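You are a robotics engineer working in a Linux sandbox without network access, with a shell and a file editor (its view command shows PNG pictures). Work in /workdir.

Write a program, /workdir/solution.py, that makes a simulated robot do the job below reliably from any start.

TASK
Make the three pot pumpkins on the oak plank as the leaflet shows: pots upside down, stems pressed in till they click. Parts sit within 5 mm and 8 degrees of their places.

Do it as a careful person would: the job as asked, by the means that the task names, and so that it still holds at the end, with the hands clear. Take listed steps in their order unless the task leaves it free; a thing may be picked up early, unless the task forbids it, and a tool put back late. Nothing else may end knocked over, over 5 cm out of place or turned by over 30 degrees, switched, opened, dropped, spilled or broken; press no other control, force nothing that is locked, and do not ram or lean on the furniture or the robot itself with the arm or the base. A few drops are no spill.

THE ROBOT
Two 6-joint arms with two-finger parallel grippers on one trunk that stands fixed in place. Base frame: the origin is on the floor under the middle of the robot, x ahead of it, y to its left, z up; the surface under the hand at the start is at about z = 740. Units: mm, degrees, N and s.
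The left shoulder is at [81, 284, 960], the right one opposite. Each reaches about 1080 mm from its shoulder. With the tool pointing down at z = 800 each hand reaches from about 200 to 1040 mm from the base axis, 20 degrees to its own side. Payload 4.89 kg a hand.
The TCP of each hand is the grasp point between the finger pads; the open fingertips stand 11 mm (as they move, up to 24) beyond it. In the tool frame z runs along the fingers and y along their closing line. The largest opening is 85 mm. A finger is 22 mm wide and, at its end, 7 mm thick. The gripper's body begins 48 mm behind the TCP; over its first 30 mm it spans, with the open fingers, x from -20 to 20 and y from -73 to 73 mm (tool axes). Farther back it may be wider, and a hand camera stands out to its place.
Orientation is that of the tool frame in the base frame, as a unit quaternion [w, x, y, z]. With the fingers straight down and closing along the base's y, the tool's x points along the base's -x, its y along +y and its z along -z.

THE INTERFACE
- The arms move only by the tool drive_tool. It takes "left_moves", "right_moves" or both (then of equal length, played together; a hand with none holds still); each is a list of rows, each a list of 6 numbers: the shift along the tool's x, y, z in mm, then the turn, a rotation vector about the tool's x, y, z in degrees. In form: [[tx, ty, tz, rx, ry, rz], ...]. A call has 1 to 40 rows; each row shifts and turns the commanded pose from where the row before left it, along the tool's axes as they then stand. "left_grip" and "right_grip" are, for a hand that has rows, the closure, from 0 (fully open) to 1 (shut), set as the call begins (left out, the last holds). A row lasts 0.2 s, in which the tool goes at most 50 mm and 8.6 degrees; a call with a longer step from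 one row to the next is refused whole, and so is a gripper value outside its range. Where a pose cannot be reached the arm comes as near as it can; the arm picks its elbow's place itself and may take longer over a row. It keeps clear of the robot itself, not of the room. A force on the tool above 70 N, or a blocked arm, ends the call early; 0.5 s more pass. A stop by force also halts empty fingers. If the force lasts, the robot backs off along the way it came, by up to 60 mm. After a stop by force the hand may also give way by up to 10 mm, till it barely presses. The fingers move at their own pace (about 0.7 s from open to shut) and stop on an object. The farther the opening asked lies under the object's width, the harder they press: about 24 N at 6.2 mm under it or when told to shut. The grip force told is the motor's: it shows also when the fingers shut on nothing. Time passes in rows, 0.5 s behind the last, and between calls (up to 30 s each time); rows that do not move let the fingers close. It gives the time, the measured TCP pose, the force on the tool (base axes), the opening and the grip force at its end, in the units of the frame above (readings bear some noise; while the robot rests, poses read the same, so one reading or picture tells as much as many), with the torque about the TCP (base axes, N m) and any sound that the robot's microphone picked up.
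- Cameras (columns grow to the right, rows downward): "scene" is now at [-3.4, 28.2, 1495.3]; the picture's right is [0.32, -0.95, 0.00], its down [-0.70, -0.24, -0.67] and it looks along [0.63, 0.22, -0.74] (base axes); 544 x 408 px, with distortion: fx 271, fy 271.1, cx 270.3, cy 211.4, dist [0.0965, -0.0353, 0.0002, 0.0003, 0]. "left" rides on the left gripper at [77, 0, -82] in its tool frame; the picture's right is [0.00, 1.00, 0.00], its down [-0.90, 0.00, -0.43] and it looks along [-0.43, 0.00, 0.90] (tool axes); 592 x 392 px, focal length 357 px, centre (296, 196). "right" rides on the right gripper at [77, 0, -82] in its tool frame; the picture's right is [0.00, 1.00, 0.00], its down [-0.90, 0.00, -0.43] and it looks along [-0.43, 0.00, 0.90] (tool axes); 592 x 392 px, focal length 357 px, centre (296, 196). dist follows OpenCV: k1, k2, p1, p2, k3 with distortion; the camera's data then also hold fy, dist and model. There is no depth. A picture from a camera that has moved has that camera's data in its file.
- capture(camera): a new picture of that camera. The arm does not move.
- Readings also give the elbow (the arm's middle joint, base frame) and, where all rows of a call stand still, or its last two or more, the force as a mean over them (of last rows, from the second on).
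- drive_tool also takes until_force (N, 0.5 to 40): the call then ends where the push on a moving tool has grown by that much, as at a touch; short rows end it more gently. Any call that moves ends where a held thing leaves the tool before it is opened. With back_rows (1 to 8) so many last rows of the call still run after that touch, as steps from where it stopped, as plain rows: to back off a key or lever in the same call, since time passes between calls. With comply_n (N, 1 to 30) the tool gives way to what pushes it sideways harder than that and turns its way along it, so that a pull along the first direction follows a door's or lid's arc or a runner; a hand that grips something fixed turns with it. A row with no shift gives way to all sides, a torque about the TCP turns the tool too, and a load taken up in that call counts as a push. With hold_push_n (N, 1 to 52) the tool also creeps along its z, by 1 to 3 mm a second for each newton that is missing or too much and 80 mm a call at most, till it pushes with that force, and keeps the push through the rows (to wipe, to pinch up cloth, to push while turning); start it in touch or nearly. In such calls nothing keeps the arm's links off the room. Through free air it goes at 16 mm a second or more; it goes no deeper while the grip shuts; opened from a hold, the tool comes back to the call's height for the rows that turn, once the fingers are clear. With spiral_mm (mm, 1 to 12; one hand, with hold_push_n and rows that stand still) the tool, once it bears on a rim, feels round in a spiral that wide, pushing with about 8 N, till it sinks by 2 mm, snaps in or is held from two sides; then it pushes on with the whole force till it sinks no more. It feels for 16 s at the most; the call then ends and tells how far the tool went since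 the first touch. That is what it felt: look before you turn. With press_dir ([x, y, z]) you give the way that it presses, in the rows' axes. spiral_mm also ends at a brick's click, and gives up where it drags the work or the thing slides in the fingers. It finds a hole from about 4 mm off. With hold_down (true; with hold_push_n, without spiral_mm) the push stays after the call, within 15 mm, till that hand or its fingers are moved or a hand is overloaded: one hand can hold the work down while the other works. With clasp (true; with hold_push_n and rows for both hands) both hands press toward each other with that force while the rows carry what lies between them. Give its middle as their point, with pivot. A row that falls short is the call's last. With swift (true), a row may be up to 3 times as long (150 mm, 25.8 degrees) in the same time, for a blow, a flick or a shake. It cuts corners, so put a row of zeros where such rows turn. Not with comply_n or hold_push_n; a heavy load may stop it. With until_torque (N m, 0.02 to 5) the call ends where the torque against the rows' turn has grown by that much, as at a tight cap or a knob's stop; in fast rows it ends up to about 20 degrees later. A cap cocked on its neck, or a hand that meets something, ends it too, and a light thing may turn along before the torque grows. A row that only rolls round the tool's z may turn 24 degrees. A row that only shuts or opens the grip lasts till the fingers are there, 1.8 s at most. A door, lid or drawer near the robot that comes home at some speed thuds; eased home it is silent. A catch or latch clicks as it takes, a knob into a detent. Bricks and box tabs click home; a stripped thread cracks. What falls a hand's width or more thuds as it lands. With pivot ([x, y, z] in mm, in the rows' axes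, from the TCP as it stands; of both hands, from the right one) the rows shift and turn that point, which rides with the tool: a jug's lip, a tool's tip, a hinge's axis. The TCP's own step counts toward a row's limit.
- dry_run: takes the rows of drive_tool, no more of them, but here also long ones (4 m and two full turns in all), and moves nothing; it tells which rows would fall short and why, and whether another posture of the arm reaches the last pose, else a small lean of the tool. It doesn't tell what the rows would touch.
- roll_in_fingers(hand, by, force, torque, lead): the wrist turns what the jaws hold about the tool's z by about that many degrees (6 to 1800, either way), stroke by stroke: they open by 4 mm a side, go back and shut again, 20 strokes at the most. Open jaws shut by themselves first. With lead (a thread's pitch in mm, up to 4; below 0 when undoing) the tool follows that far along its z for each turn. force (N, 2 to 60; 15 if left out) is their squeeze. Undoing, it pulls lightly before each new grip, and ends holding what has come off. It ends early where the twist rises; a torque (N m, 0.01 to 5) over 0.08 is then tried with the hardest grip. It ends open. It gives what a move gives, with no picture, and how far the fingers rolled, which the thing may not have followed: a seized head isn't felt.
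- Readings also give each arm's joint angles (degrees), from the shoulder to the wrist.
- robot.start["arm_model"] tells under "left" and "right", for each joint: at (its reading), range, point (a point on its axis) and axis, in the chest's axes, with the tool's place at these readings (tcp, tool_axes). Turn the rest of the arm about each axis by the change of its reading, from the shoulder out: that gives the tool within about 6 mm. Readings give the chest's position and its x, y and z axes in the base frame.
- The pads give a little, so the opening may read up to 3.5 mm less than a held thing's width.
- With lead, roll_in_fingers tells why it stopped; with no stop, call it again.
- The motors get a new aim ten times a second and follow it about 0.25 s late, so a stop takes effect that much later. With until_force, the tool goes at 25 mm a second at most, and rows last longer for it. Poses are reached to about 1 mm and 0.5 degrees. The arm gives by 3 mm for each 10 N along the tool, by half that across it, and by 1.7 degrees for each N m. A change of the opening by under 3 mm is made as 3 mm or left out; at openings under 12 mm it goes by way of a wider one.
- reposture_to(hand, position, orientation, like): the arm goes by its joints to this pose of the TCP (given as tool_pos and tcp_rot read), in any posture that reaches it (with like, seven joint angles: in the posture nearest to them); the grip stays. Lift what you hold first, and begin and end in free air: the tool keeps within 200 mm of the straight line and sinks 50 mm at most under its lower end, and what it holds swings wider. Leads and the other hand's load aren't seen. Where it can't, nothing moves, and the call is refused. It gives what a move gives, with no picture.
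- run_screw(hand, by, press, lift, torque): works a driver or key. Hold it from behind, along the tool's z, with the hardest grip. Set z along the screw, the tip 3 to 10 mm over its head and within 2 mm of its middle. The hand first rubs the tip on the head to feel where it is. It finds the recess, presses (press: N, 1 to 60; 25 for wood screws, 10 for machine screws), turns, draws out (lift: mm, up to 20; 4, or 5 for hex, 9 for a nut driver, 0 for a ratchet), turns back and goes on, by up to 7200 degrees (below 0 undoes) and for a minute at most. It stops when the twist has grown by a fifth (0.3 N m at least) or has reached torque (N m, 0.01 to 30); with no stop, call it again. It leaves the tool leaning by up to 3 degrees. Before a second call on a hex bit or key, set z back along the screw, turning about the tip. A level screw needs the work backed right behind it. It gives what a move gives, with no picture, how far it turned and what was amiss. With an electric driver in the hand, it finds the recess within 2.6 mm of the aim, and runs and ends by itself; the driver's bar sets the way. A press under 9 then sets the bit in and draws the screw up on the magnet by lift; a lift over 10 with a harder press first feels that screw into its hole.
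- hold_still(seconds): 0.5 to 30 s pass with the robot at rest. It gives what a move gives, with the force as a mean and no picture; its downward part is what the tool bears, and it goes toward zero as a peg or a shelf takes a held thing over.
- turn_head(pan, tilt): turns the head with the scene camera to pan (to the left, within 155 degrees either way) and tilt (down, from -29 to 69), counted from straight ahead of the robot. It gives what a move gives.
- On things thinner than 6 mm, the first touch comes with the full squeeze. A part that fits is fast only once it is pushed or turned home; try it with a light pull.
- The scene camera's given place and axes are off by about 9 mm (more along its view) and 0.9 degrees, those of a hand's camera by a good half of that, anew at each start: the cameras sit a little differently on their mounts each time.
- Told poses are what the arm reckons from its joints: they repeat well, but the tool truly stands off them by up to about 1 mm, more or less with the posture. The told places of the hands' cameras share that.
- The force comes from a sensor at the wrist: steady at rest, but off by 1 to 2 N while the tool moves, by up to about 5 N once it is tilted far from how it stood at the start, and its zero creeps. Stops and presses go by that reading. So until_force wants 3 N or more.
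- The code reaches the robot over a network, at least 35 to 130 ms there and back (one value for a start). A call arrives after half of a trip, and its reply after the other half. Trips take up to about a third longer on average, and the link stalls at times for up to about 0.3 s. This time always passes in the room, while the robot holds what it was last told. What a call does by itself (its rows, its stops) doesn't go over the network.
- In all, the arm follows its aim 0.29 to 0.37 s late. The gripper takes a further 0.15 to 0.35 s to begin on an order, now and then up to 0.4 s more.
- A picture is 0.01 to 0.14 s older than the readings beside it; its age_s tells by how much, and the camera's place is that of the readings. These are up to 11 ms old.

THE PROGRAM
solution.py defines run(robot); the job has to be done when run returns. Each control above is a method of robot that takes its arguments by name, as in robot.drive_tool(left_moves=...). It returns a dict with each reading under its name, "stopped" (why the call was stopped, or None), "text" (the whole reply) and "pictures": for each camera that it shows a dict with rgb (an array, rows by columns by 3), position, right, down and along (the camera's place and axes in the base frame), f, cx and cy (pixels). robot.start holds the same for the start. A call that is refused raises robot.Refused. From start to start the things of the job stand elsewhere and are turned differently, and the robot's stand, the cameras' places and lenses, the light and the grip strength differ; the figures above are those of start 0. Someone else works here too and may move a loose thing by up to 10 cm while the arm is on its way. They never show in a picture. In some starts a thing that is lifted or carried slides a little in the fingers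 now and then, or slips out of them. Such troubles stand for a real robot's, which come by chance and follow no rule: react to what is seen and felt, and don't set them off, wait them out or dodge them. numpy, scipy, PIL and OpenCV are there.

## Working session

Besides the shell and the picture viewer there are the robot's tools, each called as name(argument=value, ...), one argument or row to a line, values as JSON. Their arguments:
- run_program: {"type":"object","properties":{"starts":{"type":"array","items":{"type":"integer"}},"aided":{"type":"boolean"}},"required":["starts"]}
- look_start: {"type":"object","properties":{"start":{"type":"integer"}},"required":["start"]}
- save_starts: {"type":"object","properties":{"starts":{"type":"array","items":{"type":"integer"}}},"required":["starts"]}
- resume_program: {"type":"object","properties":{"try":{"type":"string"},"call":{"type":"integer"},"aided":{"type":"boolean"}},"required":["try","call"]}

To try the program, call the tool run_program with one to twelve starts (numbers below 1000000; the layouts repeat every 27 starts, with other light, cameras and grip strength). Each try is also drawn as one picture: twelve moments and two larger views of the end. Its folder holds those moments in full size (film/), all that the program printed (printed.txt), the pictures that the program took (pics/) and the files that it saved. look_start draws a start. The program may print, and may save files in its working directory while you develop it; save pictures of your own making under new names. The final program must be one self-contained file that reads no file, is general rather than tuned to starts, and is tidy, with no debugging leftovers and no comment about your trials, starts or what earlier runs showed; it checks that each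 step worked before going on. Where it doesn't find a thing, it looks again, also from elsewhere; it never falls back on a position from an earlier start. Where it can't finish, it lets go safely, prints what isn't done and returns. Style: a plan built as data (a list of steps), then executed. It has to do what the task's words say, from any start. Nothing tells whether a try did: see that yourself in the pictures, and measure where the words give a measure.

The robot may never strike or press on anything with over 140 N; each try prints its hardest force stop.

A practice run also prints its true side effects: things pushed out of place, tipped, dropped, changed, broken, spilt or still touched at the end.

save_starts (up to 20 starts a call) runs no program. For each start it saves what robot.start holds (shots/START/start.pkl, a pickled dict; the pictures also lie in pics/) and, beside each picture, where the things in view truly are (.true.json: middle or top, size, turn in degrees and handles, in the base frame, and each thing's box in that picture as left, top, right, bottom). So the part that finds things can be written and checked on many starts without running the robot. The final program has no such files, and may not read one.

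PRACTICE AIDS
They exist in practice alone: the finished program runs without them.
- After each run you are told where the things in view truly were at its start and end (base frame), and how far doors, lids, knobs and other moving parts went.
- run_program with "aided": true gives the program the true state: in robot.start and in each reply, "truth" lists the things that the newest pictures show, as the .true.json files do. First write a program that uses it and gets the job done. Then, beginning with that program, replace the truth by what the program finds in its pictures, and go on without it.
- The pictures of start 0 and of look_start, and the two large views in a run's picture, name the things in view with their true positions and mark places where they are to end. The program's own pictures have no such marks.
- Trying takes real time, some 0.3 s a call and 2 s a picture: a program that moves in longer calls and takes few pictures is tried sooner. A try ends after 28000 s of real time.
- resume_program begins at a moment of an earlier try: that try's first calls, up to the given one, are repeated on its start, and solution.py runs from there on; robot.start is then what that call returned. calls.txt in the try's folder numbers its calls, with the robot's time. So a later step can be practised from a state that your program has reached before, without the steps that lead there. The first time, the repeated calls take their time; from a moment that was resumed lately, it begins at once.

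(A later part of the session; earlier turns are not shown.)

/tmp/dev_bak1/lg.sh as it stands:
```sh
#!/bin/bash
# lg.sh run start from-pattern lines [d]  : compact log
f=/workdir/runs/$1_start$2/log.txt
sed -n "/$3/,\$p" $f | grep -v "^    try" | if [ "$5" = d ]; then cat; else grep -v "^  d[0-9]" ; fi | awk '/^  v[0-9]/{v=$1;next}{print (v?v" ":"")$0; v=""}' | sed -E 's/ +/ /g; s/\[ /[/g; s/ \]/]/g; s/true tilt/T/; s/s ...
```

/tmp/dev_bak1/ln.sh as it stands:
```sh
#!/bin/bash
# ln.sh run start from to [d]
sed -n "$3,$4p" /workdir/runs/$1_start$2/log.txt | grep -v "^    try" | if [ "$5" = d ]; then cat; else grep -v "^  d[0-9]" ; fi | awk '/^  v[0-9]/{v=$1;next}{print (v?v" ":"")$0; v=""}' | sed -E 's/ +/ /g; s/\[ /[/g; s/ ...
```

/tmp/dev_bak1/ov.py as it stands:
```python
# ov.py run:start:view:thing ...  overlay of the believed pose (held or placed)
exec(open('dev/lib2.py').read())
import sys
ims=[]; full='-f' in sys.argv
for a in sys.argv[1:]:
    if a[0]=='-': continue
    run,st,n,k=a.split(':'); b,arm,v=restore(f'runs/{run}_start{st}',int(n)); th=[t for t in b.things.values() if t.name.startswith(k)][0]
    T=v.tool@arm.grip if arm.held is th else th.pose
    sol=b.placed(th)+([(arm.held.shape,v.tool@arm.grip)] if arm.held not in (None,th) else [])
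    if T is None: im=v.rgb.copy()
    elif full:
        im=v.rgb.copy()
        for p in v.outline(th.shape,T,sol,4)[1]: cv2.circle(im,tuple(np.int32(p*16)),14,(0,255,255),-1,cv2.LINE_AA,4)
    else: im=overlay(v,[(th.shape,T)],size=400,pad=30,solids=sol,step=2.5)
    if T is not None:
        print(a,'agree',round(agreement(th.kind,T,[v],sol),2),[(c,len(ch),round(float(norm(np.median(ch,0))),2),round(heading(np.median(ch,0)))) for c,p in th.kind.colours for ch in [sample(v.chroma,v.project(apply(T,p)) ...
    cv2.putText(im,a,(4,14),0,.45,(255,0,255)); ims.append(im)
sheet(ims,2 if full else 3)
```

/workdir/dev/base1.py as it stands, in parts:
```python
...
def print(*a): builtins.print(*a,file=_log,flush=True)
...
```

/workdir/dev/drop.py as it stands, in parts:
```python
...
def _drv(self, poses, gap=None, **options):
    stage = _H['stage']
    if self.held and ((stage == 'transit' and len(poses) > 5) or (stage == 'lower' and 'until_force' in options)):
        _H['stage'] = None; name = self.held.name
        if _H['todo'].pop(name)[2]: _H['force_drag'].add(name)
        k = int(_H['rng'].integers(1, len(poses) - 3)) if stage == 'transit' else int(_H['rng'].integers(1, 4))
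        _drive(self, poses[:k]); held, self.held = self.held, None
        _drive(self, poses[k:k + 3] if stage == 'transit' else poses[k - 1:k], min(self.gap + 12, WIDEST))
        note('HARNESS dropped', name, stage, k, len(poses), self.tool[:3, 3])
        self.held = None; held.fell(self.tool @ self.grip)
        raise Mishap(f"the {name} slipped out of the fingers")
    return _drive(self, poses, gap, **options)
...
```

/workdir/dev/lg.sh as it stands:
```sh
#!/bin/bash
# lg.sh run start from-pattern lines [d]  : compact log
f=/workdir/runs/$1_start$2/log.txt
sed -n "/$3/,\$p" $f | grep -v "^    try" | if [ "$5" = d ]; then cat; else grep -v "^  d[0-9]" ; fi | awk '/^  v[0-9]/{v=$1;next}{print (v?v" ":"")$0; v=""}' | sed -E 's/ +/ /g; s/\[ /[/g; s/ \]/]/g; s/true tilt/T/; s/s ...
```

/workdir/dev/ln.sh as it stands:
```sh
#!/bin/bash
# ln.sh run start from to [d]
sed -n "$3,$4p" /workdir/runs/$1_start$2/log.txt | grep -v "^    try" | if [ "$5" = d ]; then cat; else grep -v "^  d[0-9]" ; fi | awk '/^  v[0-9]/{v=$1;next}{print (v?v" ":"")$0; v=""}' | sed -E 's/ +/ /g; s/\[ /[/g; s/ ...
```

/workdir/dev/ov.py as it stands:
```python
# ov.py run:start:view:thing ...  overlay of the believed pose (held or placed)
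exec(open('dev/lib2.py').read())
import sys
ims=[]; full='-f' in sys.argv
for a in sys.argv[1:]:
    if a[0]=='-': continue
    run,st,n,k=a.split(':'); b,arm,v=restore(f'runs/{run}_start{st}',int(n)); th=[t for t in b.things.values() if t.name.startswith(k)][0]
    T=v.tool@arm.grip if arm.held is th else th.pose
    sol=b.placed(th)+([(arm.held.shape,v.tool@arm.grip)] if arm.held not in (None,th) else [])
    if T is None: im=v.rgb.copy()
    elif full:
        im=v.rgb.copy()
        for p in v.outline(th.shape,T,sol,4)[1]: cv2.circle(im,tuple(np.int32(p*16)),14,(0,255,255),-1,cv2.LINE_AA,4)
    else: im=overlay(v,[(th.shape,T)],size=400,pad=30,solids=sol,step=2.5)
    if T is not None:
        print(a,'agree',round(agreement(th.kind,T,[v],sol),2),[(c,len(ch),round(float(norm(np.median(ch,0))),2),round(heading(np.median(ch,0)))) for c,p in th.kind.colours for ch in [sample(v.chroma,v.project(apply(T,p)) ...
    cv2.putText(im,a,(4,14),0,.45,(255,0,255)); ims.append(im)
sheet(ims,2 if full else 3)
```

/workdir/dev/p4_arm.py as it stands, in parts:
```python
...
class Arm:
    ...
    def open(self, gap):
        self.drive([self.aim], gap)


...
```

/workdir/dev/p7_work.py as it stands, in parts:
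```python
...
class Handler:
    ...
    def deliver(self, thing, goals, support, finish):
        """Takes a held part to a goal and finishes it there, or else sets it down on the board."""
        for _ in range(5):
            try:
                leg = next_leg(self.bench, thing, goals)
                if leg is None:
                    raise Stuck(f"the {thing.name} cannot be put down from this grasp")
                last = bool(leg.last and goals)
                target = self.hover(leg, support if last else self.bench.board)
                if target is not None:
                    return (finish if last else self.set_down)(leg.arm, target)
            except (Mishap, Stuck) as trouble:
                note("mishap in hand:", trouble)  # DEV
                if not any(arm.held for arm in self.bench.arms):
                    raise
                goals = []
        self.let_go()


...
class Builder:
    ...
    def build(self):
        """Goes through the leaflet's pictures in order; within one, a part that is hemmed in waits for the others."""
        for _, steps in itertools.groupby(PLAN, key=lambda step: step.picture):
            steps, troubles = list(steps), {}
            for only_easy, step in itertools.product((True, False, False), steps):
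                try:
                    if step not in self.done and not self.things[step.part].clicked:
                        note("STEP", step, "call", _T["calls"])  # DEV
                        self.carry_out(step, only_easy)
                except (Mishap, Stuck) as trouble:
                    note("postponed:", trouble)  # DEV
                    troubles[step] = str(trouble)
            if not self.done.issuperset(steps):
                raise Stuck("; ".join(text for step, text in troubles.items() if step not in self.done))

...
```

```bash
cd /workdir && cat > dev/ev.py <<'E'
# ev.py RUN START... : events
import sys,re,glob
for st in sys.argv[2:] or [d.split('start')[1] for d in sorted(glob.glob(f'/workdir/runs/{sys.argv[1]}_*'))]:
    out=[]; v=0
    for l in open(f'/workdir/runs/{sys.argv[1]}_start{st}/log.txt'):
        if l.startswith('  v'): v=l.split()[0]
        if l.startswith('HARNESS d'): out.append(f"{v} "+' '.join(l.split()[1:5]).upper())
        elif l.startswith(('mishap:','postponed')) and 'slipped' not in l or l.startswith('mishap in') and not out[-1:] == ['x'] and 'DROPPED' not in ''.join(out[-1:]):
            t=l.split(':',1)[1].strip().replace('the ','')[:38]
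            if out and t in out[-1]: out[-1]+='+'
            else: out.append(f"{v} {t}")
    print(st,'; '.join(out))
E
python3 dev/ev.py 018
```

```text
75 v45 DROPPED LITTLE POT TRANSIT; v84 DROPPED THIRD COLLAR TRANSIT; v88 DRAG THIRD COLLAR; v104 DROPPED GREEN LEAF TRANSIT; v139 there is too little room round birch s; v148 DROPPED CORK STEM LOWER
76 v21 DROPPED LARGE POT TRANSIT; v77 DROPPED SECOND COLLAR LOWER; v95 DROPPED GREEN LEAF LOWER; v145 DROPPED CORK STEM TRANSIT; v149 DRAG CORK STEM
77 v55 DROPPED LITTLE POT TRANSIT; v77 DROPPED FIRST COLLAR TRANSIT; v127 first collar did not come to sit in it; v183 DROPPED RED LEAF TRANSIT; v188 fingers missed red leaf; v203 there is too little room round birch s; v242 DROPPED BIRCH STEM TRANSIT; v288 birch stem was not found+
78 v50 DROPPED LITTLE POT TRANSIT; v65 DROPPED FIRST COLLAR TRANSIT; v129 DROPPED RED LEAF TRANSIT; v151 there is too little room round birch s; v188 DROPPED BIRCH STEM TRANSIT; v208 birch stem did not come to sit in its 
79 v44 middle pot met something on its way do; v61 DROPPED LITTLE POT TRANSIT; v91 DROPPED SECOND COLLAR TRANSIT; v114 green leaf is not where it was; v144 DROPPED RED LEAF TRANSIT; v166 there is too little room round birch s; v185 DROPPED KNOB STEM TRANSIT
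80 v34 DROPPED MIDDLE POT LOWER; v39 DRAG MIDDLE POT; v84 first collar slipped out of fingers; v91 first collar met something on its way ; v124 DROPPED THIRD COLLAR TRANSIT; v135 DRAG THIRD COLLAR; v167 DROPPED GREEN LEAF TRANSIT; v249 DROPPED CORK STEM LOWER; v251 DRAG CORK STEM; v269 knob stem stayed behind as hand rose
81 v26 DROPPED LARGE POT TRANSIT; v37 no hand can get at large pot+++++++; v53 large pot did not come to sit in its p; v68 fingers missed little pot; v85 no hand can get at large pot+++++++++; v105 large pot did not come to sit in its p; v107 no hand can get at large pot+++++++++; v127 large pot did not come to sit in its p
82 v50 DROPPED LITTLE POT TRANSIT
83 v46 DROPPED LITTLE POT LOWER; v80 DROPPED THIRD COLLAR TRANSIT; v109 DROPPED YELLOW LEAF TRANSIT; v140 there is too little room round birch s; v148 DROPPED CORK STEM TRANSIT
84 v43 DROPPED MIDDLE POT TRANSIT; v87 DROPPED FIRST COLLAR TRANSIT; v91 DRAG FIRST COLLAR; v131 DROPPED GREEN LEAF LOWER; v186 DROPPED CORK STEM TRANSIT; v191 no hand can get at cork stem++++++++; v209 cork stem did not come to sit in its p; v226 no hand can get at cork stem+++++++++; v275 cork stem did not come to sit in its p; v284 no hand can get at cork stem+++++++++; v334 cork stem did not come to sit in its p
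85 v38 DROPPED MIDDLE POT TRANSIT; v85 DROPPED THIRD COLLAR LOWER; v102 DROPPED YELLOW LEAF TRANSIT; v106 DRAG YELLOW LEAF; v158 there is too little room round cork st; v166 DROPPED KNOB STEM TRANSIT; v170 no hand can get at knob stem++++++++; v188 knob stem did not come to sit in its p; v210 no hand can get at knob stem+++++++++; v230 knob stem did not come to sit in its p; v236 no hand can get at knob stem+++++++++; v256 knob stem did not come to sit in its p
86 v20 large pot is not where it was; v44 DROPPED MIDDLE POT TRANSIT; v82 DROPPED FIRST COLLAR TRANSIT; v86 DRAG FIRST COLLAR; v149 DROPPED RED LEAF TRANSIT; v186 birch stem did not come to sit in its ; v192 there is too little room round cork st; v201 knob stem met something on its way dow; v222 DROPPED CORK STEM TRANSIT
```

```bash
cd /workdir && export OMP_NUM_THREADS=1; python3 dev/ov.py -f 018:81:37:large 018:84:191:cork 018:85:170:knob 018:77:243:birch; dev/lg.sh 018 81 'HARNESS dropped large' 8;  dev/lg.sh 018 84 'HARNESS dropped cork' 8; dev/lg.sh 018 85 'HARNESS dropped knob' 7; dev/lg.sh 018 77 'HARNESS dropped birch' 12; tail -32 runs/018_start82/log.txt | cut -c1-220
```

```text
018:84:191:cork agree 0.0 [('beech', 1, 1.44, 67), ('cork', 4, 1.17, 73)]
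HARNESS dropped large pot transit 4 37 [669.3 554.4 867.7]
mishap in hand: the large pot slipped out of the fingers
mishap: the large pot slipped out of the fingers
v28 measure large pot m=0.02 e=0.10 n=425 at [638.5 562.3 786.1] tilt 107 yaw -16 ERR [-202.5 -103.7 9.1] T 105 yaw 70.0
search near large pot m=0.16 e=0.24 n=209 at [835.3 681.5 781.] tilt 99 yaw -85 ERR [-5.7 15.5 4.] T 105 yaw 70.0
v31 measure large pot m=0.01 e=0.10 n=735 at [638. 561.7 785.9] tilt 106 yaw -14 ERR [-203. -104.3 8.9] T 105 yaw 70.0
search near large pot m=0.54 e=0.76 n=231 at [841.5 666.4 777.7] tilt 105 yaw -4 ERR [0.5 0.4 0.7] T 105 yaw 70.0
v33 search large pot m=0.18 e=0.26 n=319 at [867.5 679.1 771.9] tilt 103 yaw -126 ERR [26.5 13.1 -5.1] T 105 yaw 70.0
HARNESS dropped cork stem transit 25 34 [780.7 70.3 939.2]
mishap in hand: the cork stem slipped out of the fingers
mishap: the cork stem slipped out of the fingers
v188 measure cork stem m=0.22 e=0.40 n=211 at [796.7 76.8 848.4] tilt 4 yaw -16 ERR [-24.3 60.8 79.4] T 90 yaw -130.0
search near cork stem m=0.53 e=0.66 n=294 at [820.6 16.7 769.5] tilt 89 yaw -30 ERR [-0.4 0.7 0.5] T 90 yaw -130.0
v191 measure cork stem m=0.53 e=0.66 n=419 at [820.7 16.6 769.5] tilt 90 yaw 102 ERR [-0.3 0.6 0.5] T 90 yaw -130.0
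sits? cork stem [54.6 20. -69.9] 90.2 0
mishap: no hand can get at the cork stem
HARNESS dropped knob stem transit 27 39 [879.4 88.3 878.]
mishap in hand: the knob stem slipped out of the fingers
mishap: the knob stem slipped out of the fingers
v168 search knob stem m=0.51 e=0.61 n=223 at [898.3 72.3 768.2] tilt 97 yaw 142 ERR [0.3 0.3 -0.8] T 95 yaw 43.0
v170 measure knob stem m=0.49 e=0.63 n=234 at [898.4 71.9 767.9] tilt 97 yaw 142 ERR [0.4 -0.1 -1.1] T 95 yaw 43.0
sits? knob stem [-4.6 45.1 -57.4] 96.5 0
mishap: no hand can get at the knob stem
HARNESS dropped birch stem transit 6 23 [717.8 -16.1 898.9]
mishap in hand: the birch stem slipped out of the fingers
mishap: the birch stem slipped out of the fingers
v244 search birch stem m=0.35 e=0.49 n=146 at [955.9 216.9 751.7] tilt 93 yaw -28 ERR [276.9 296.9 -27.3] T 0 yaw -157.0
measure birch stem m=0.00 e=0.00 n=0 at [955.9 216.9 751.] tilt 93 yaw -28 ERR [276.9 296.9 -28.] T 0 yaw -157.0
search near birch stem m=0.00 e=0.00 n=0
measure birch stem m=0.00 e=0.00 n=0 at [955.9 216.9 751.] tilt 93 yaw -28 ERR [276.9 296.9 -28.] T 0 yaw -157.0
search near birch stem m=0.00 e=0.00 n=0
v246 search birch stem m=0.34 e=0.39 n=146 at [949.9 247.2 751.6] tilt 101 yaw -62 ERR [270.9 327.2 -27.4] T 0 yaw -157.0
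measure birch stem m=0.00 e=0.00 n=0 at [949.9 247.2 753.1] tilt 101 yaw -62 ERR [270.9 327.2 -25.9] T 0 yaw -157.0
search near birch stem m=0.00 e=0.00 n=0
measure birch stem m=0.00 e=0.00 n=0 at [949.9 247.2 753.1] tilt 101 yaw -62 ERR [270.9 327.2 -25.9] T 0 yaw -157.0
  v67 call 203 real 1695
  d204 t=575.2 l n=14 to [948.5 277.2 926.6] err [ 0.2 -1.   0. ] F [-0.5, 0.7, 0.8] gap 85.2 0.0 {'_grip': 0.0}  
  v68 call 205 real 1699
measure large pot m=0.53 e=0.62 n=489 at [997.4 326.1 799.5] tilt 0 yaw -105 ERR [-0.6 -0.9  0.5] true tilt 0 yaw -108.0
  d206 t=579.1 l n=14 to [964.7 358.8 936.9] err [-0.1  0.6 -0.7] F [-0.8, 0.1, 0.4] gap 85.2 0.1 {'_grip': 0.0}  
  v69 call 207 real 1704
  d208 t=582.8 l n=14 to [948.3 277.  926.8] err [-0.6 -0.3  0.4] F [-1.0, 0.9, 0.4] gap 85.2 0.0 {'_grip': 0.0}  
  v70 call 209 real 1708
measure large pot m=0.53 e=0.61 n=489 at [997.5 326.1 799.4] tilt 0 yaw -105 ERR [-0.5 -0.9  0.4] true tilt 0 yaw -108.0
sits? large pot [ 1.1 -0.5  1. ] 0.1 0
plan first collar 528 2 [(0, 'L', 59, 0.6, 0.2, 5.8, 20), (15, 'L', 59, 0.6, 1.7, 0.9, 20)]
  d210 t=586.2 l n=9 to [798.8 157.7 829.5] err [ 0.1  0.2 -0.8] F [1.0, 0.2, 0.9] gap 85.2 0.0 {'_grip': 0.0}  
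  v71 call 211 real 1714
confirm first collar m=0.54 e=0.55 n=139 at [778.8 152.1 760.7] tilt 0 yaw -90 ERR [-0.2 -0.9 -0.3] true tilt 0 yaw -90.0
  d212 t=587.9 l n=1 to [797.7 157.3 827.6] err [0.2 0.4 0. ] F [1.4, 0.3, 1.1] gap 70.0 0.2 {'_grip': 0.18}  
  d213 t=588.9 l n=1 to [797.7 157.3 827.6] err [0.2 0.4 0. ] F [1.5, 0.1, 1.0] gap 70.0 0.3 {'_grip': 0.18}  
  d214 t=592.4 l n=14 to [780.2 152.5 777.7] err [ 0.6 -0.  -0. ] F [1.4, 0.6, 1.4] gap 70.0 0.0 {'force': 6}  
  d215 t=594.5 l n=1 to [780.2 152.5 777.7] err [ 0.6 -0.  -0. ] F [1.4, 0.5, 1.5] gap 54.0 34.5 {'_grip': 1.0}  
  d216 t=596.2 l n=5 to [780.2 152.5 807.7] err [ 0.7  0.2 -0.5] F [1.1, 0.0, 0.6] gap 54.0 34.6 {}  
  v72 call 217 real 1725
hold first collar m=0.43 e=0.44 n=133 at [778.9 151.6 790.9] tilt 1 yaw -87 ERR [-0.1 -0.4 -0.1] true tilt 2 yaw -90.0 change [ 0.8 -0.4 -0.6  0.9 -1.  -2.7]
plan first collar 529 2 [(0, 'L', 528, 0.6, 0.0, 5.0, 21), (15, 'L', 528, 0.6, 3.4, 0.3, 21)]
  d218 t=608.0 l n=33 to [995.1 325.1 893.2] err [0.8 0.4 0.1] F [-0.8, 0.6, 0.3] gap 52.4 33.9 {}  
  v73 call 219 real 1747
hold first collar m=0.42 e=0.43 n=133 at [995.9 325.1 876.4] tilt 1 yaw 89 ERR [-0.1 -0.9 -1.6] true tilt 2 yaw 71.0 change [-3.   0.9 -0.3 -0.3  1.   1.2]
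hold wide first collar m=0.52 e=0.53 n=131 at [996. 325. 878.] tilt 1 yaw 105 ERR [ 0. -1. -0.] true tilt 2 yaw 71.0 change [ -1.7   1.8  -1.6   6.   -0.6 -13.5]
confirm large pot m=0.64 e=0.68 n=128 at [998.1 326.5 799.7] tilt 0 yaw -105 ERR [ 0.1 -0.5  0.7] true tilt 0 yaw -108.0
  d220 t=612.6 l n=3 to [997.9 327.3 890.6] err [-0.7 -2.2  1.7] F [-0.8, 0.2, 0.8] gap 52.4 34.3 {}  
  d221 t=615.8 l n=40 to [997.2 325.1 773.8] err [-0.3 -0.3 89.6] F [0.0, 0.4, 2.0] gap 52.4 34.2 {'force': 4.5} stopped in row 13 (left hand): the force on the tool changed by as much as was asked; the  
  d222 t=617.2 l n=1 to [997.2 325.1 863.4] err [-0.3 -0.3 -0. ] F [-0.5, 0.3, 1.0] gap 70.4 0.1 {'_grip': 0.18}  
  d223 t=619.3 l n=7 to [977.5 322.9 914.7] err [-1.  -0.9 -0.1] F [-0.5, 0.7, -0.1] gap 70.4 0.1 {}  
  d224 t=624.9 l n=24 to [ 500.  560. 1120.] err [-1.   0.  -0.3] F [0.5, -0.1, 0.4] gap 70.4 0.0 {}  
```

View /workdir/pics/a.png

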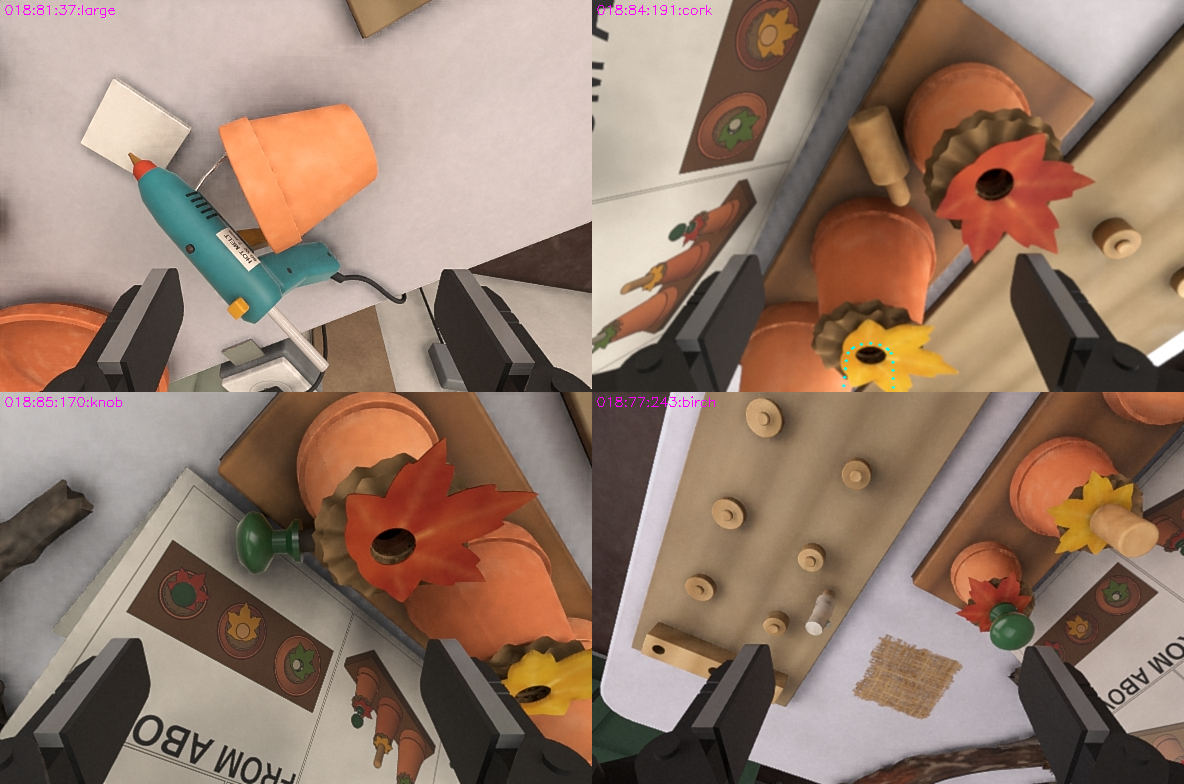

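```bash
cd /workdir && dev/ln.sh 018 78 188 208 | cut -c1-170 | grep -v 'sits\|^plan\|confirm board'; echo; dev/ln.sh 018 86 172 186 | grep 'birch' | cut -c1-170; echo;  dev/ln.sh 018 77 183 199 | grep 'red' | cut -c1-170
```

```text
v36 measure middle pot e=0.72 n=388 at [692.1 536.6 781.1] tilt 105 yaw 155 ERR [0.1 -0.4 0.1] T 105 yaw 156.0
v37 confirm middle pot e=0.72 n=175 at [692.2 536.5 780.3] tilt 105 yaw 155 ERR [0.2 -0.5 -0.7] T 105 yaw 156.0
v38 hold middle pot e=0.72 n=116 at [692.6 535.9 810.5] tilt 105 yaw 155 ERR [-0.4 -1.1 -0.5] T 104 yaw 156.0 change [0.5 0.5 -0. -0. 0.4 0.1]
v39 hold middle pot e=0.70 n=116 at [895.7 215.5 820.7] tilt 0 yaw -75 ERR [-0.3 -0.5 -0.3] T 1 yaw -81.0 change [0.1 -0.5 0.6 0.1 0.3 -0.3]
```

```bash
cd /workdir && cat dev/ln.sh; cat > dev/lv.sh <<'E'
#!/bin/bash
# lv.sh run start firstview lastview [d]
sed -n "/^  v$3 /,/^  v$(($4+1)) /p" /workdir/runs/$1_start$2/log.txt | grep -v "^    try" | if [ "$5" = d ]; then cat; else grep -v "^  d[0-9]" ; fi | awk '/^  v[0-9]/{v=$1;next}{print (v?v" ":"")$0; v=""}' | sed -E 's/np.float64//g; s/ +/ /g; s/\[ /[/g; s/ \]/]/g; s/true tilt/T/; s/stopped in row/STOP/; s/the force on the tool changed by as much.*//; s/'"'"'//g' | cut -c1-170
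E
chmod +x dev/lv.sh; dev/lv.sh 018 78 188 208 | grep 'birch' | grep -v '^plan'; echo; dev/lv.sh 018 86 168 186 | grep 'birch'| grep -v '^plan'; echo;  dev/lv.sh 018 77 183 199 | grep 'red'
```

```text
#!/bin/bash
# ln.sh run start from to [d]
sed -n "$3,$4p" /workdir/runs/$1_start$2/log.txt | grep -v "^    try" | if [ "$5" = d ]; then cat; else grep -v "^  d[0-9]" ; fi | awk '/^  v[0-9]/{v=$1;next}{print (v?v" ":"")$0; v=""}' | sed -E 's/ +/ /g; s/\[ /[/g; s/ \]/]/g; s/true tilt/T/; s/stopped in row/STOP/; s/the force on the tool changed by as much.*//; s/'"'"'//g; s/ m=[0-9.]* / /; s/ t=[0-9.]+ / /; s/\{_grip: ([0-9.]+)\}/g\1/; s/\{\}//' | cut -c1-170
v188 hold birch stem m=0.29 e=0.68 n=93 at [771.8 -188.1 778.1] tilt 88 yaw 130 ERR [-0.2 0.9 -0.9] T 87 yaw 126.0 change [-0. -0.2 1.5 0. -0.1 0.4]
HARNESS dropped birch stem transit 4 25 [731.2 -163.6 826.8]
mishap in hand: the birch stem slipped out of the fingers
mishap: the birch stem slipped out of the fingers
v190 search birch stem m=0.52 e=0.58 n=279 at [741. -186.5 751.4] tilt 85 yaw 159 ERR [-1. 0.5 0.4] T 85 yaw 152.0
v194 measure birch stem m=0.54 e=0.58 n=528 at [741. -186.4 751.3] tilt 85 yaw 152 ERR [-1. 0.6 0.3] T 85 yaw 152.0
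sits? birch stem [521.8 -162.6 -100.2] 85.4 118.4
v195 confirm birch stem m=0.45 e=0.62 n=120 at [741.1 -186.3 751.3] tilt 85 yaw 152 ERR [-0.9 0.7 0.3] T 85 yaw 152.0
v196 hold birch stem m=0.14 e=0.67 n=80 at [741.4 -186.2 780.6] tilt 86 yaw 149 ERR [-0.6 0.8 -0.4] T 85 yaw 149.0 change [-0.1 0.8 0.6 0.5 0. 2.4]
v197 hold birch stem m=0.55 e=0.70 n=80 at [664.7 -121.2 813.1] tilt 1 yaw -121 ERR [-1.3 0.8 0.1] T 0 yaw -121.0 change [0.4 0.3 0.4 -0.3 -0.1 0.7]
lowered birch stem 1.5 [0. 0. 0.]
v201 measure birch stem m=0.52 e=0.57 n=449 at [662.7 -121.6 781.2] tilt 0 yaw -119 ERR [-1.3 0.4 -1.8] T 0 yaw -120.0
sits? birch stem [446.4 -234.4 -79.8] 0.0 29.4
v202 confirm birch stem m=0.49 e=0.56 n=133 at [662.5 -123.8 781.6] tilt 0 yaw -120 ERR [-1.5 -1.8 -1.4] T 0 yaw -120.0
v203 hold birch stem m=0.43 e=0.68 n=94 at [662.9 -123.5 813.2] tilt 1 yaw -120 ERR [-0.1 -1.5 0.2] T 0 yaw -120.0 change [0.2 0.6 -1. 0.1 0.9 -0.1]
v204 hold birch stem m=0.53 e=0.72 n=87 at [896.2 326.2 891.6] tilt 0 yaw -90 ERR [0.2 -0.8 0.6] T 1 yaw -91.0 change [0.6 -0.3 -0.3 0.2 0.1 -0.]
lowered birch stem 2.8 [0. 0. 0.]
pressed birch stem True [-1.7 0.6 13.9] 1.5
v208 measure birch stem m=0.64 e=0.69 n=459 at [898. 324.3 863.6] tilt 0 yaw -112 ERR [-0. -0.7 0.6] T 0 yaw -112.0
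sits? birch stem [0.5 0.1 2.2] 0.0 22.0
postponed: the birch stem did not come to sit in its place

v172 measure birch stem m=0.48 e=0.55 n=632 at [730. -337.6 748.9] tilt 87 yaw 70 ERR [1. 0.4 -0.1] T 87 yaw 71.0
v173 confirm birch stem m=0.49 e=0.51 n=148 at [729.9 -337.3 749.1] tilt 87 yaw 68 ERR [0.9 0.7 0.1] T 87 yaw 71.0
v174 hold birch stem m=0.58 e=0.63 n=96 at [730.1 -337.2 778.4] tilt 87 yaw 70 ERR [1.1 0.8 -0.6] T 87 yaw 72.0 change [-0.3 0.5 0.9 0.8 0.1 -0.6]
v175 hold birch stem m=0.62 e=0.69 n=97 at [766.2 -270.1 811.6] tilt 0 yaw -45 ERR [0.2 0.9 -1.4] T 1 yaw -45.0 change [0.8 -0.4 0.3 0.3 -0.2 -0.5]
lowered birch stem 0.7 [0. 0. 0.]
v179 measure birch stem m=0.58 e=0.60 n=454 at [766.3 -269.8 782.6] tilt 0 yaw -44 ERR [0.3 0.2 -0.4] T 0 yaw -45.0
sits? birch stem [447. -232.8 -79.3] 0.0 45.6
v180 confirm birch stem m=0.63 e=0.66 n=112 at [765.2 -269.9 782.7] tilt 0 yaw -44 ERR [-0.8 0.1 -0.3] T 0 yaw -45.0
v181 hold birch stem m=0.44 e=0.67 n=67 at [765. -268.9 814.1] tilt 2 yaw -44 ERR [-1. 0.1 1.1] T 2 yaw -44.0 change [0.5 -1.1 -1.6 -1.5 0.1 -1.8]
v182 hold birch stem m=0.42 e=0.65 n=65 at [998.4 175.1 889.2] tilt 3 yaw -91 ERR [-0.6 1.1 1.2] T 4 yaw -104.0 change [-0.2 -0.4 1.5 -1.7 2.3 -0.2]
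lowered birch stem 3.0 [0. 0. 0.]
pressed birch stem True [0.5 0.5 16.6] 1.3
v186 measure birch stem m=0.58 e=0.61 n=421 at [996. 176.5 863.9] tilt 0 yaw -103 ERR [-1. 0.5 0.9] T 0 yaw -104.0
sits? birch stem [0.3 -0.9 1.9] 0.0 12.7
postponed: the birch stem did not come to sit in its place

v183 hold red leaf m=0.36 e=0.66 n=122 at [661.6 -137.7 794.8] tilt 2 yaw -90 ERR [-0.4 0.3 -0.2] T 1 yaw -90.0 change [-0.7 -0. 0.9 1. -1.3 -0.5]
plan red leaf 185 2 [(0, L, 184, 0, 0.0, 8.3, 2), (135, L, 184, 0, 0.0, 4.0, 2)]
HARNESS dropped red leaf transit 19 30 [753.7 -12.7 853.7]
mishap in hand: the red leaf slipped out of the fingers
mishap: the red leaf slipped out of the fingers
v185 search red leaf m=0.61 e=0.74 n=266 at [702.2 -43.3 753.9] tilt 0 yaw -45 ERR [0.2 -0.3 1.9] T 175 yaw 134.0
v187 measure red leaf m=0.52 e=0.66 n=266 at [701.8 -43.2 754.4] tilt 0 yaw -45 ERR [-0.2 -0.2 2.4] T 175 yaw 134.0
sits? red leaf [-101. 83.3 -71.6] 0.0 120.1
plan red leaf 184 24 [(0, L, 134, 2.1, 10.3, -0.8, 5), (137, L, 134, 2.1, 1.2, 1.7, 5)]
plan red leaf 966 20 [(0, L, 208, 6.5, 0.9, 2.2, 0), (136, L, 208, 6.5, 0.7, 2.7, 0)]
v188 confirm red leaf m=0.54 e=0.68 n=133 at [701.6 -43.4 754.5] tilt 0 yaw -45 ERR [-0.4 -0.4 2.5] T 175 yaw 134.0
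mishap: the fingers missed the red leaf
v190 measure red leaf m=0.55 e=0.71 n=259 at [706. -40. 751.4] tilt 7 yaw -46 ERR [-0. 0. 1.4] T 177 yaw 134.0
sits? red leaf [-96.9 80.4 -72.9] 7.1 121.1
plan red leaf 184 2 [(0, R, 107, 2.1, 9.0, -0.5, 38), (137, R, 107, 2.1, 1.8, 1.7, 40)]
plan red leaf 966 58 [(0, L, 767, 10.5, 1.4, 1.3, 4), (136, L, 767, 10.5, 0.6, 2.8, 5)]
v191 confirm red leaf m=0.54 e=0.71 n=129 at [706.1 -40.4 751.1] tilt 7 yaw -46 ERR [0.1 -0.4 1.1] T 177 yaw 134.0
v192 hold red leaf m=0.42 e=0.59 n=124 at [705.6 -40.5 782.] tilt 8 yaw -47 ERR [0.6 -0.5 1.] T 176 yaw 133.0 change [0.1 0.2 -0.4 1.7 0.3 0.7]
plan red leaf 185 2 [(0, L, 184, 10.5, 0.0, -0.9, 3), (137, L, 184, 10.5, 0.5, 3.0, 5)]
v193 hold red leaf m=0.45 e=0.56 n=124 at [782.3 25.9 860.1] tilt 1 yaw 75 ERR [-0.7 -0.1 1.1] T 175 yaw -105.0 change [0. 0.4 0.3 0.2 0.4 -0.4]
lowered red leaf 0.2 [0. 0. 0.]
v195 measure red leaf m=0.50 e=0.64 n=266 at [782.6 26. 827.4] tilt 0 yaw 74 ERR [-0.4 0. 2.4] T 178 yaw -106.0
sits? red leaf [-0.5 0.6 1.3] 0.0 0.7
```

```bash
cd /workdir && for s in $(seq 75 86); do echo $s $(grep -E '^(measure|search) .*(collar|leaf)' runs/018_start$s/log.txt | sed -E 's/^\S+ (near )?(\S+ \S+) .*true tilt ([0-9]+).*/\2 \3/' | awk '$3>12' | uniq -c | tr -s ' ' | tr '\n' ';'); done; dev/lv.sh 018 78 203 205 d; dev/lv.sh 018 86 180 182 d;  dev/lv.sh 018 77 77 100 | grep 'first' | cut -c1-140| head -24
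```

```text
75 5 third collar 13;
76
77 2 red leaf 175; 1 red leaf 177; 2 red leaf 178;
78 2 red leaf 17;
79 3 green leaf 29; 2 red leaf 41;
80 18 third collar 39; 2 green leaf 24;
81
82
83 2 third collar 20; 2 yellow leaf 19;
84
85 2 yellow leaf 24; 3 yellow leaf 21;
86 3 red leaf 39;
v203 hold birch stem m=0.43 e=0.68 n=94 at [662.9 -123.5 813.2] tilt 1 yaw -120 ERR [-0.1 -1.5 0.2] T 0 yaw -120.0 change [0.2 0.6 -1. 0.1 0.9 -0.1]
plan birch stem 1093 2 [(0, L, 1092, (0.0), 0.0, 6.7, 1), (325, L, 1092, (0.0), 0.0, 6.7, 1)]
 d625 t=1658.0 l n=21 to [897.6 324.8 913.7] err [-1.6 1.1 -0.2] F [-0.4, -0.1, 0.2] gap 17.9 23.3 {} 
v204 hold birch stem m=0.53 e=0.72 n=87 at [896.2 326.2 891.6] tilt 0 yaw -90 ERR [0.2 -0.8 0.6] T 1 yaw -91.0 change [0.6 -0.3 -0.3 0.2 0.1 -0.]
confirm large pot m=0.52 e=0.60 n=183 at [898.3 325.9 800.5] tilt 0 yaw 180 ERR [-0.7 -0.1 1.5] T 0 yaw 175.0
 d627 t=1659.4 l n=1 to [898. 324.5 911.8] err [0.3 -0.4 -0.8] F [0.3, 0.4, 0.3] gap 17.9 22.8 {} 
 d628 t=1664.1 l n=20 to [898. 324.5 883.8] err [0.3 -0.4 2.8] F [-0.7, 0.0, 3.8] gap 17.9 23.0 {force: 4.5} 
lowered birch stem 2.8 [0. 0. 0.]
 d629 t=1665.5 l n=3 to [898. 324.5 881.3] err [0.6 -0.4 5.1] F [-1.4, -0.1, 7.3] gap 17.9 22.7 {} 
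 d630 t=1666.8 l n=3 to [898. 324.5 878.8] err [0.8 -0.3 7.4] F [-2.4, 0.3, 10.4] gap 17.9 22.9 {} 
 d631 t=1668.2 l n=3 to [898. 324.5 876.3] err [0.2 0. 8.8] F [-1.7, 0.6, 13.9] gap 17.9 22.7 {} [heard: snap]
pressed birch stem True [-1.7 0.6 13.9] 1.5
 d632 t=1669.5 l n=3 to [898. 324.5 882.3] err [0.6 0. 2.9] F [-1.3, -0.1, 4.0] gap 17.9 23.2 {} 
 d633 t=1670.8 l n=1 to [898. 324.5 882.3] err [0.4 0.1 0.9] F [0.3, 0.0, 0.1] gap 33.6 0.0 {_grip: 0.61} 
 d634 t=1673.0 l n=7 to [897.8 325.4 937.3] err [0.2 0.1 1.6] F [0.0, -0.1, -0.6] gap 33.6 0.1 {} 
 d635 t=1675.4 l n=8 to [897.5 325.1 958.] err [-0.3 -0.2 1.2] F [-0.1, 0.1, -0.2] gap 85.1 0.0 {_grip: 0.0} 
v205 d637 t=1679.2 l n=14 to [899.1 325.1 958.] err [0.5 0. -0.4] F [0.3, 0.3, -0.1] gap 85.1 0.0 {_grip: 0.0} 
v180 confirm birch stem m=0.63 e=0.66 n=112 at [765.2 -269.9 782.7] tilt 0 yaw -44 ERR [-0.8 0.1 -0.3] T 0 yaw -45.0
 d549 t=1431.2 l n=1 to [730.8 -260.6 850.6] err [0.4 0.1 -0.1] F [-0.7, 0.4, 1.2] gap 33.2 0.1 {_grip: 0.61} 
 d550 t=1432.2 l n=1 to [730.8 -260.6 850.6] err [0.4 0.1 -0.1] F [-0.6, 0.3, 1.5] gap 33.2 0.0 {_grip: 0.61} 
 d551 t=1435.7 l n=14 to [756.5 -267.1 804.7] err [0.3 0.3 -0.] F [-0.4, 0.3, 0.9] gap 33.2 0.0 {force: 6} 
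 d552 t=1437.3 l n=1 to [756.5 -267.1 804.7] err [0.2 0.3 -0.2] F [-0.2, 0.6, 1.2] gap 17.8 39.7 {_grip: 1.0} 
 d553 t=1439.0 l n=5 to [756.5 -267.1 834.7] err [0.1 0.3 -0.5] F [-0.5, 0.5, 0.0] gap 17.8 39.9 {} 
v181 hold birch stem m=0.44 e=0.67 n=67 at [765. -268.9 814.1] tilt 2 yaw -44 ERR [-1. 0.1 1.1] T 2 yaw -44.0 change [0.5 -1.1 -1.6 -1.5 0.1 -1.8]
plan birch stem 1093 2 [(0, L, 1092, (0.7), 0.0, 5.6, 30), (325, L, 1092, (0.7), 0.6, 3.7, 30)]
 d555 t=1452.3 l n=40 to [935.2 69.9 926.1] err [0.8 0.2 -0.8] F [-0.1, 0.6, 0.4] gap 17.8 39.5 {} 
 d556 t=1456.8 l n=19 to [992.5 184.4 912.1] err [0.6 -1. -1.7] F [-0.9, 0.4, 0.8] gap 17.5 40.0 {} 
v182 hold birch stem m=0.42 e=0.65 n=65 at [998.4 175.1 889.2] tilt 3 yaw -91 ERR [-0.6 1.1 1.2] T 4 yaw -104.0 change [-0.2 -0.4 1.5 -1.7 2.3 -0.2]
confirm large pot m=0.41 e=0.65 n=71 at [997.1 178. 799.] tilt 0 yaw -135 ERR [-0.9 1. -0.] T 0 yaw -53.0
 d558 t=1458.1 l n=1 to [991.5 184.1 911.8] err [0.2 0.8 0.3] F [-0.3, 0.6, 0.6] gap 17.5 39.9 {} 
 d559 t=1462.8 l n=20 to [991.5 184.1 883.8] err [-0.4 0.2 3.] F [-0.3, 0.8, 2.3] gap 17.1 39.9 {force: 4.5} STOP 20 (left hand): 
lowered birch stem 3.0 [0. 0. 0.]
 d560 t=1464.2 l n=3 to [991.5 184.1 884.3] err [-0.4 0.2 2.4] F [-0.6, 0.4, 4.6] gap 17.1 39.7 {} 
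 d561 t=1465.5 l n=3 to [991.5 184.1 881.8] err [-0.8 0.3 4.6] F [1.1, 0.4, 9.0] gap 17.1 39.2 {} 
 d562 t=1466.9 l n=3 to [991.5 184.1 879.3] err [-0.7 0.3 7.] F [-1.0, 0.7, 12.0] gap 17.1 39.8 {} 
 d563 t=1468.2 l n=3 to [991.5 184.1 876.8] err [-0.8 0.5 9.4] F [1.2, 0.4, 14.9] gap 17.1 39.4 {} 
 d564 t=1469.6 l n=3 to [991.5 184.1 874.3] err [-0.8 0.5 11.2] F [0.5, 0.5, 16.6] gap 17.1 39.7 {} [heard: snap]
pressed birch stem True [0.5 0.5 16.6] 1.3
 d565 t=1471.1 l n=4 to [991.5 184.1 885.5] err [-1.2 0.4 0.2] F [-0.1, 0.4, 1.8] gap 17.1 39.8 {} 
 d566 t=1472.7 l n=1 to [991.5 184.1 885.5] err [-1.1 0.3 0.2] F [0.0, 0.1, 1.2] gap 32.9 0.0 {_grip: 0.61} 
 d567 t=1474.8 l n=7 to [975.7 204.5 934.1] err [-1.5 0.2 0.6] F [0.6, 0.0, 0.4] gap 32.9 0.0 {} 
 d568 t=1483.1 l n=37 to [954.6 153.5 944.9] err [-2. -0.1 0.6] F [-0.1, 0.4, 0.9] gap 84.7 0.0 {_grip: 0.0} 
v77 hold first collar m=0.47 e=0.48 n=131 at [568.4 42.6 791.1] tilt 0 yaw -90 ERR [0.4 -0.4 1.1] T 2 yaw -91.0 change [0.5 0.3 -0.7 0.2 0.2
HARNESS dropped first collar transit 7 13 [571.9 41.3 778.8]
mishap in hand: the first collar slipped out of the fingers
mishap: the first collar slipped out of the fingers
v79 measure first collar m=0.56 e=0.57 n=291 at [568.2 41.5 761.1] tilt 0 yaw -90 ERR [0.2 -0.5 0.1] T 0 yaw -90.0
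sits? first collar [184.9 -231.3 -82.2] 0.0 0.2
plan first collar 528 136 [(0, L, 194, 0.6, 0.0, 6.3, 10), (15, L, 194, 0.6, 1.4, 1.2, 10)]
v80 confirm first collar m=0.50 e=0.51 n=142 at [568.6 41.6 761.] tilt 0 yaw -90 ERR [0.6 -0.4 -0.] T 0 yaw -90.0
v81 hold first collar m=0.48 e=0.49 n=133 at [569.1 41.4 792.1] tilt 2 yaw -89 ERR [0.1 -0.6 0.1] T 3 yaw -90.0 change [-0.1 0.3 -0.9 2.2 0.
plan first collar 529 141 [(0, L, 528, 0.6, 0.0, 2.8, 11), (9, L, 528, 0.6, 0.9, 2.3, 11), (9, L, 194, 0.6, 0.0, 5.7, 10), (15, L, 194, 0.6,
v82 hold first collar m=0.56 e=0.59 n=133 at [568.1 40.3 789.2] tilt 0 yaw 30 ERR [0.1 -0.7 0.2] T 0 yaw 29.0 change [-0.4 0.5 0.1 0. -0. 0.
lowered first collar 1.0 [0. 0. 0.]
v84 measure first collar m=0.54 e=0.55 n=284 at [567.7 42.8 761.1] tilt 0 yaw 30 ERR [-0.3 -0.2 0.1] T 0 yaw 29.0
sits? first collar [183.7 -231.9 -82.2] 0.0 59.7
plan first collar 528 136 [(0, L, 194, 0.6, 0.0, 6.3, 10), (15, L, 194, 0.6, 1.4, 1.2, 10)]
v85 confirm first collar m=0.47 e=0.47 n=142 at [567.9 42.4 761.1] tilt 0 yaw 30 ERR [-0.1 -0.6 0.1] T 0 yaw 29.0
v86 hold first collar m=0.47 e=0.48 n=132 at [567.4 42.1 791.4] tilt 1 yaw 30 ERR [0.4 -0.9 0.4] T 1 yaw 29.0 change [0. -0.2 -0.5 0.8 0.2 0
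plan first collar 529 142 [(0, L, 528, 0.6, 0.0, 5.4, 10), (9, L, 528, 0.6, 0.0, 4.8, 10), (9, L, 238, 0.6, 0.0, 5.7, 10), (15, L, 238, 0.6,
v87 hold first collar m=0.59 e=0.61 n=132 at [567.6 41.7 790.8] tilt 0 yaw -150 ERR [-0.4 -0.3 -0.2] T 0 yaw -151.0 change [0.1 0.7 0. 0. 0.
lowered first collar 0.9 [0. 0. 0.]
v89 measure first collar m=0.54 e=0.55 n=283 at [567.5 42.4 761.2] tilt 0 yaw -151 ERR [-0.5 -0.6 0.2] T 0 yaw -151.0
sits? first collar [184.1 -232. -82.1] 0.0 60.8
plan first collar 528 136 [(0, L, 194, 0.6, 0.0, 6.5, 10), (15, L, 194, 0.6, 1.4, 1.2, 10)]
v90 confirm first collar m=0.45 e=0.46 n=142 at [567.7 42.2 761.3] tilt 0 yaw -150 ERR [-0.3 -0.8 0.3] T 0 yaw -151.0
```

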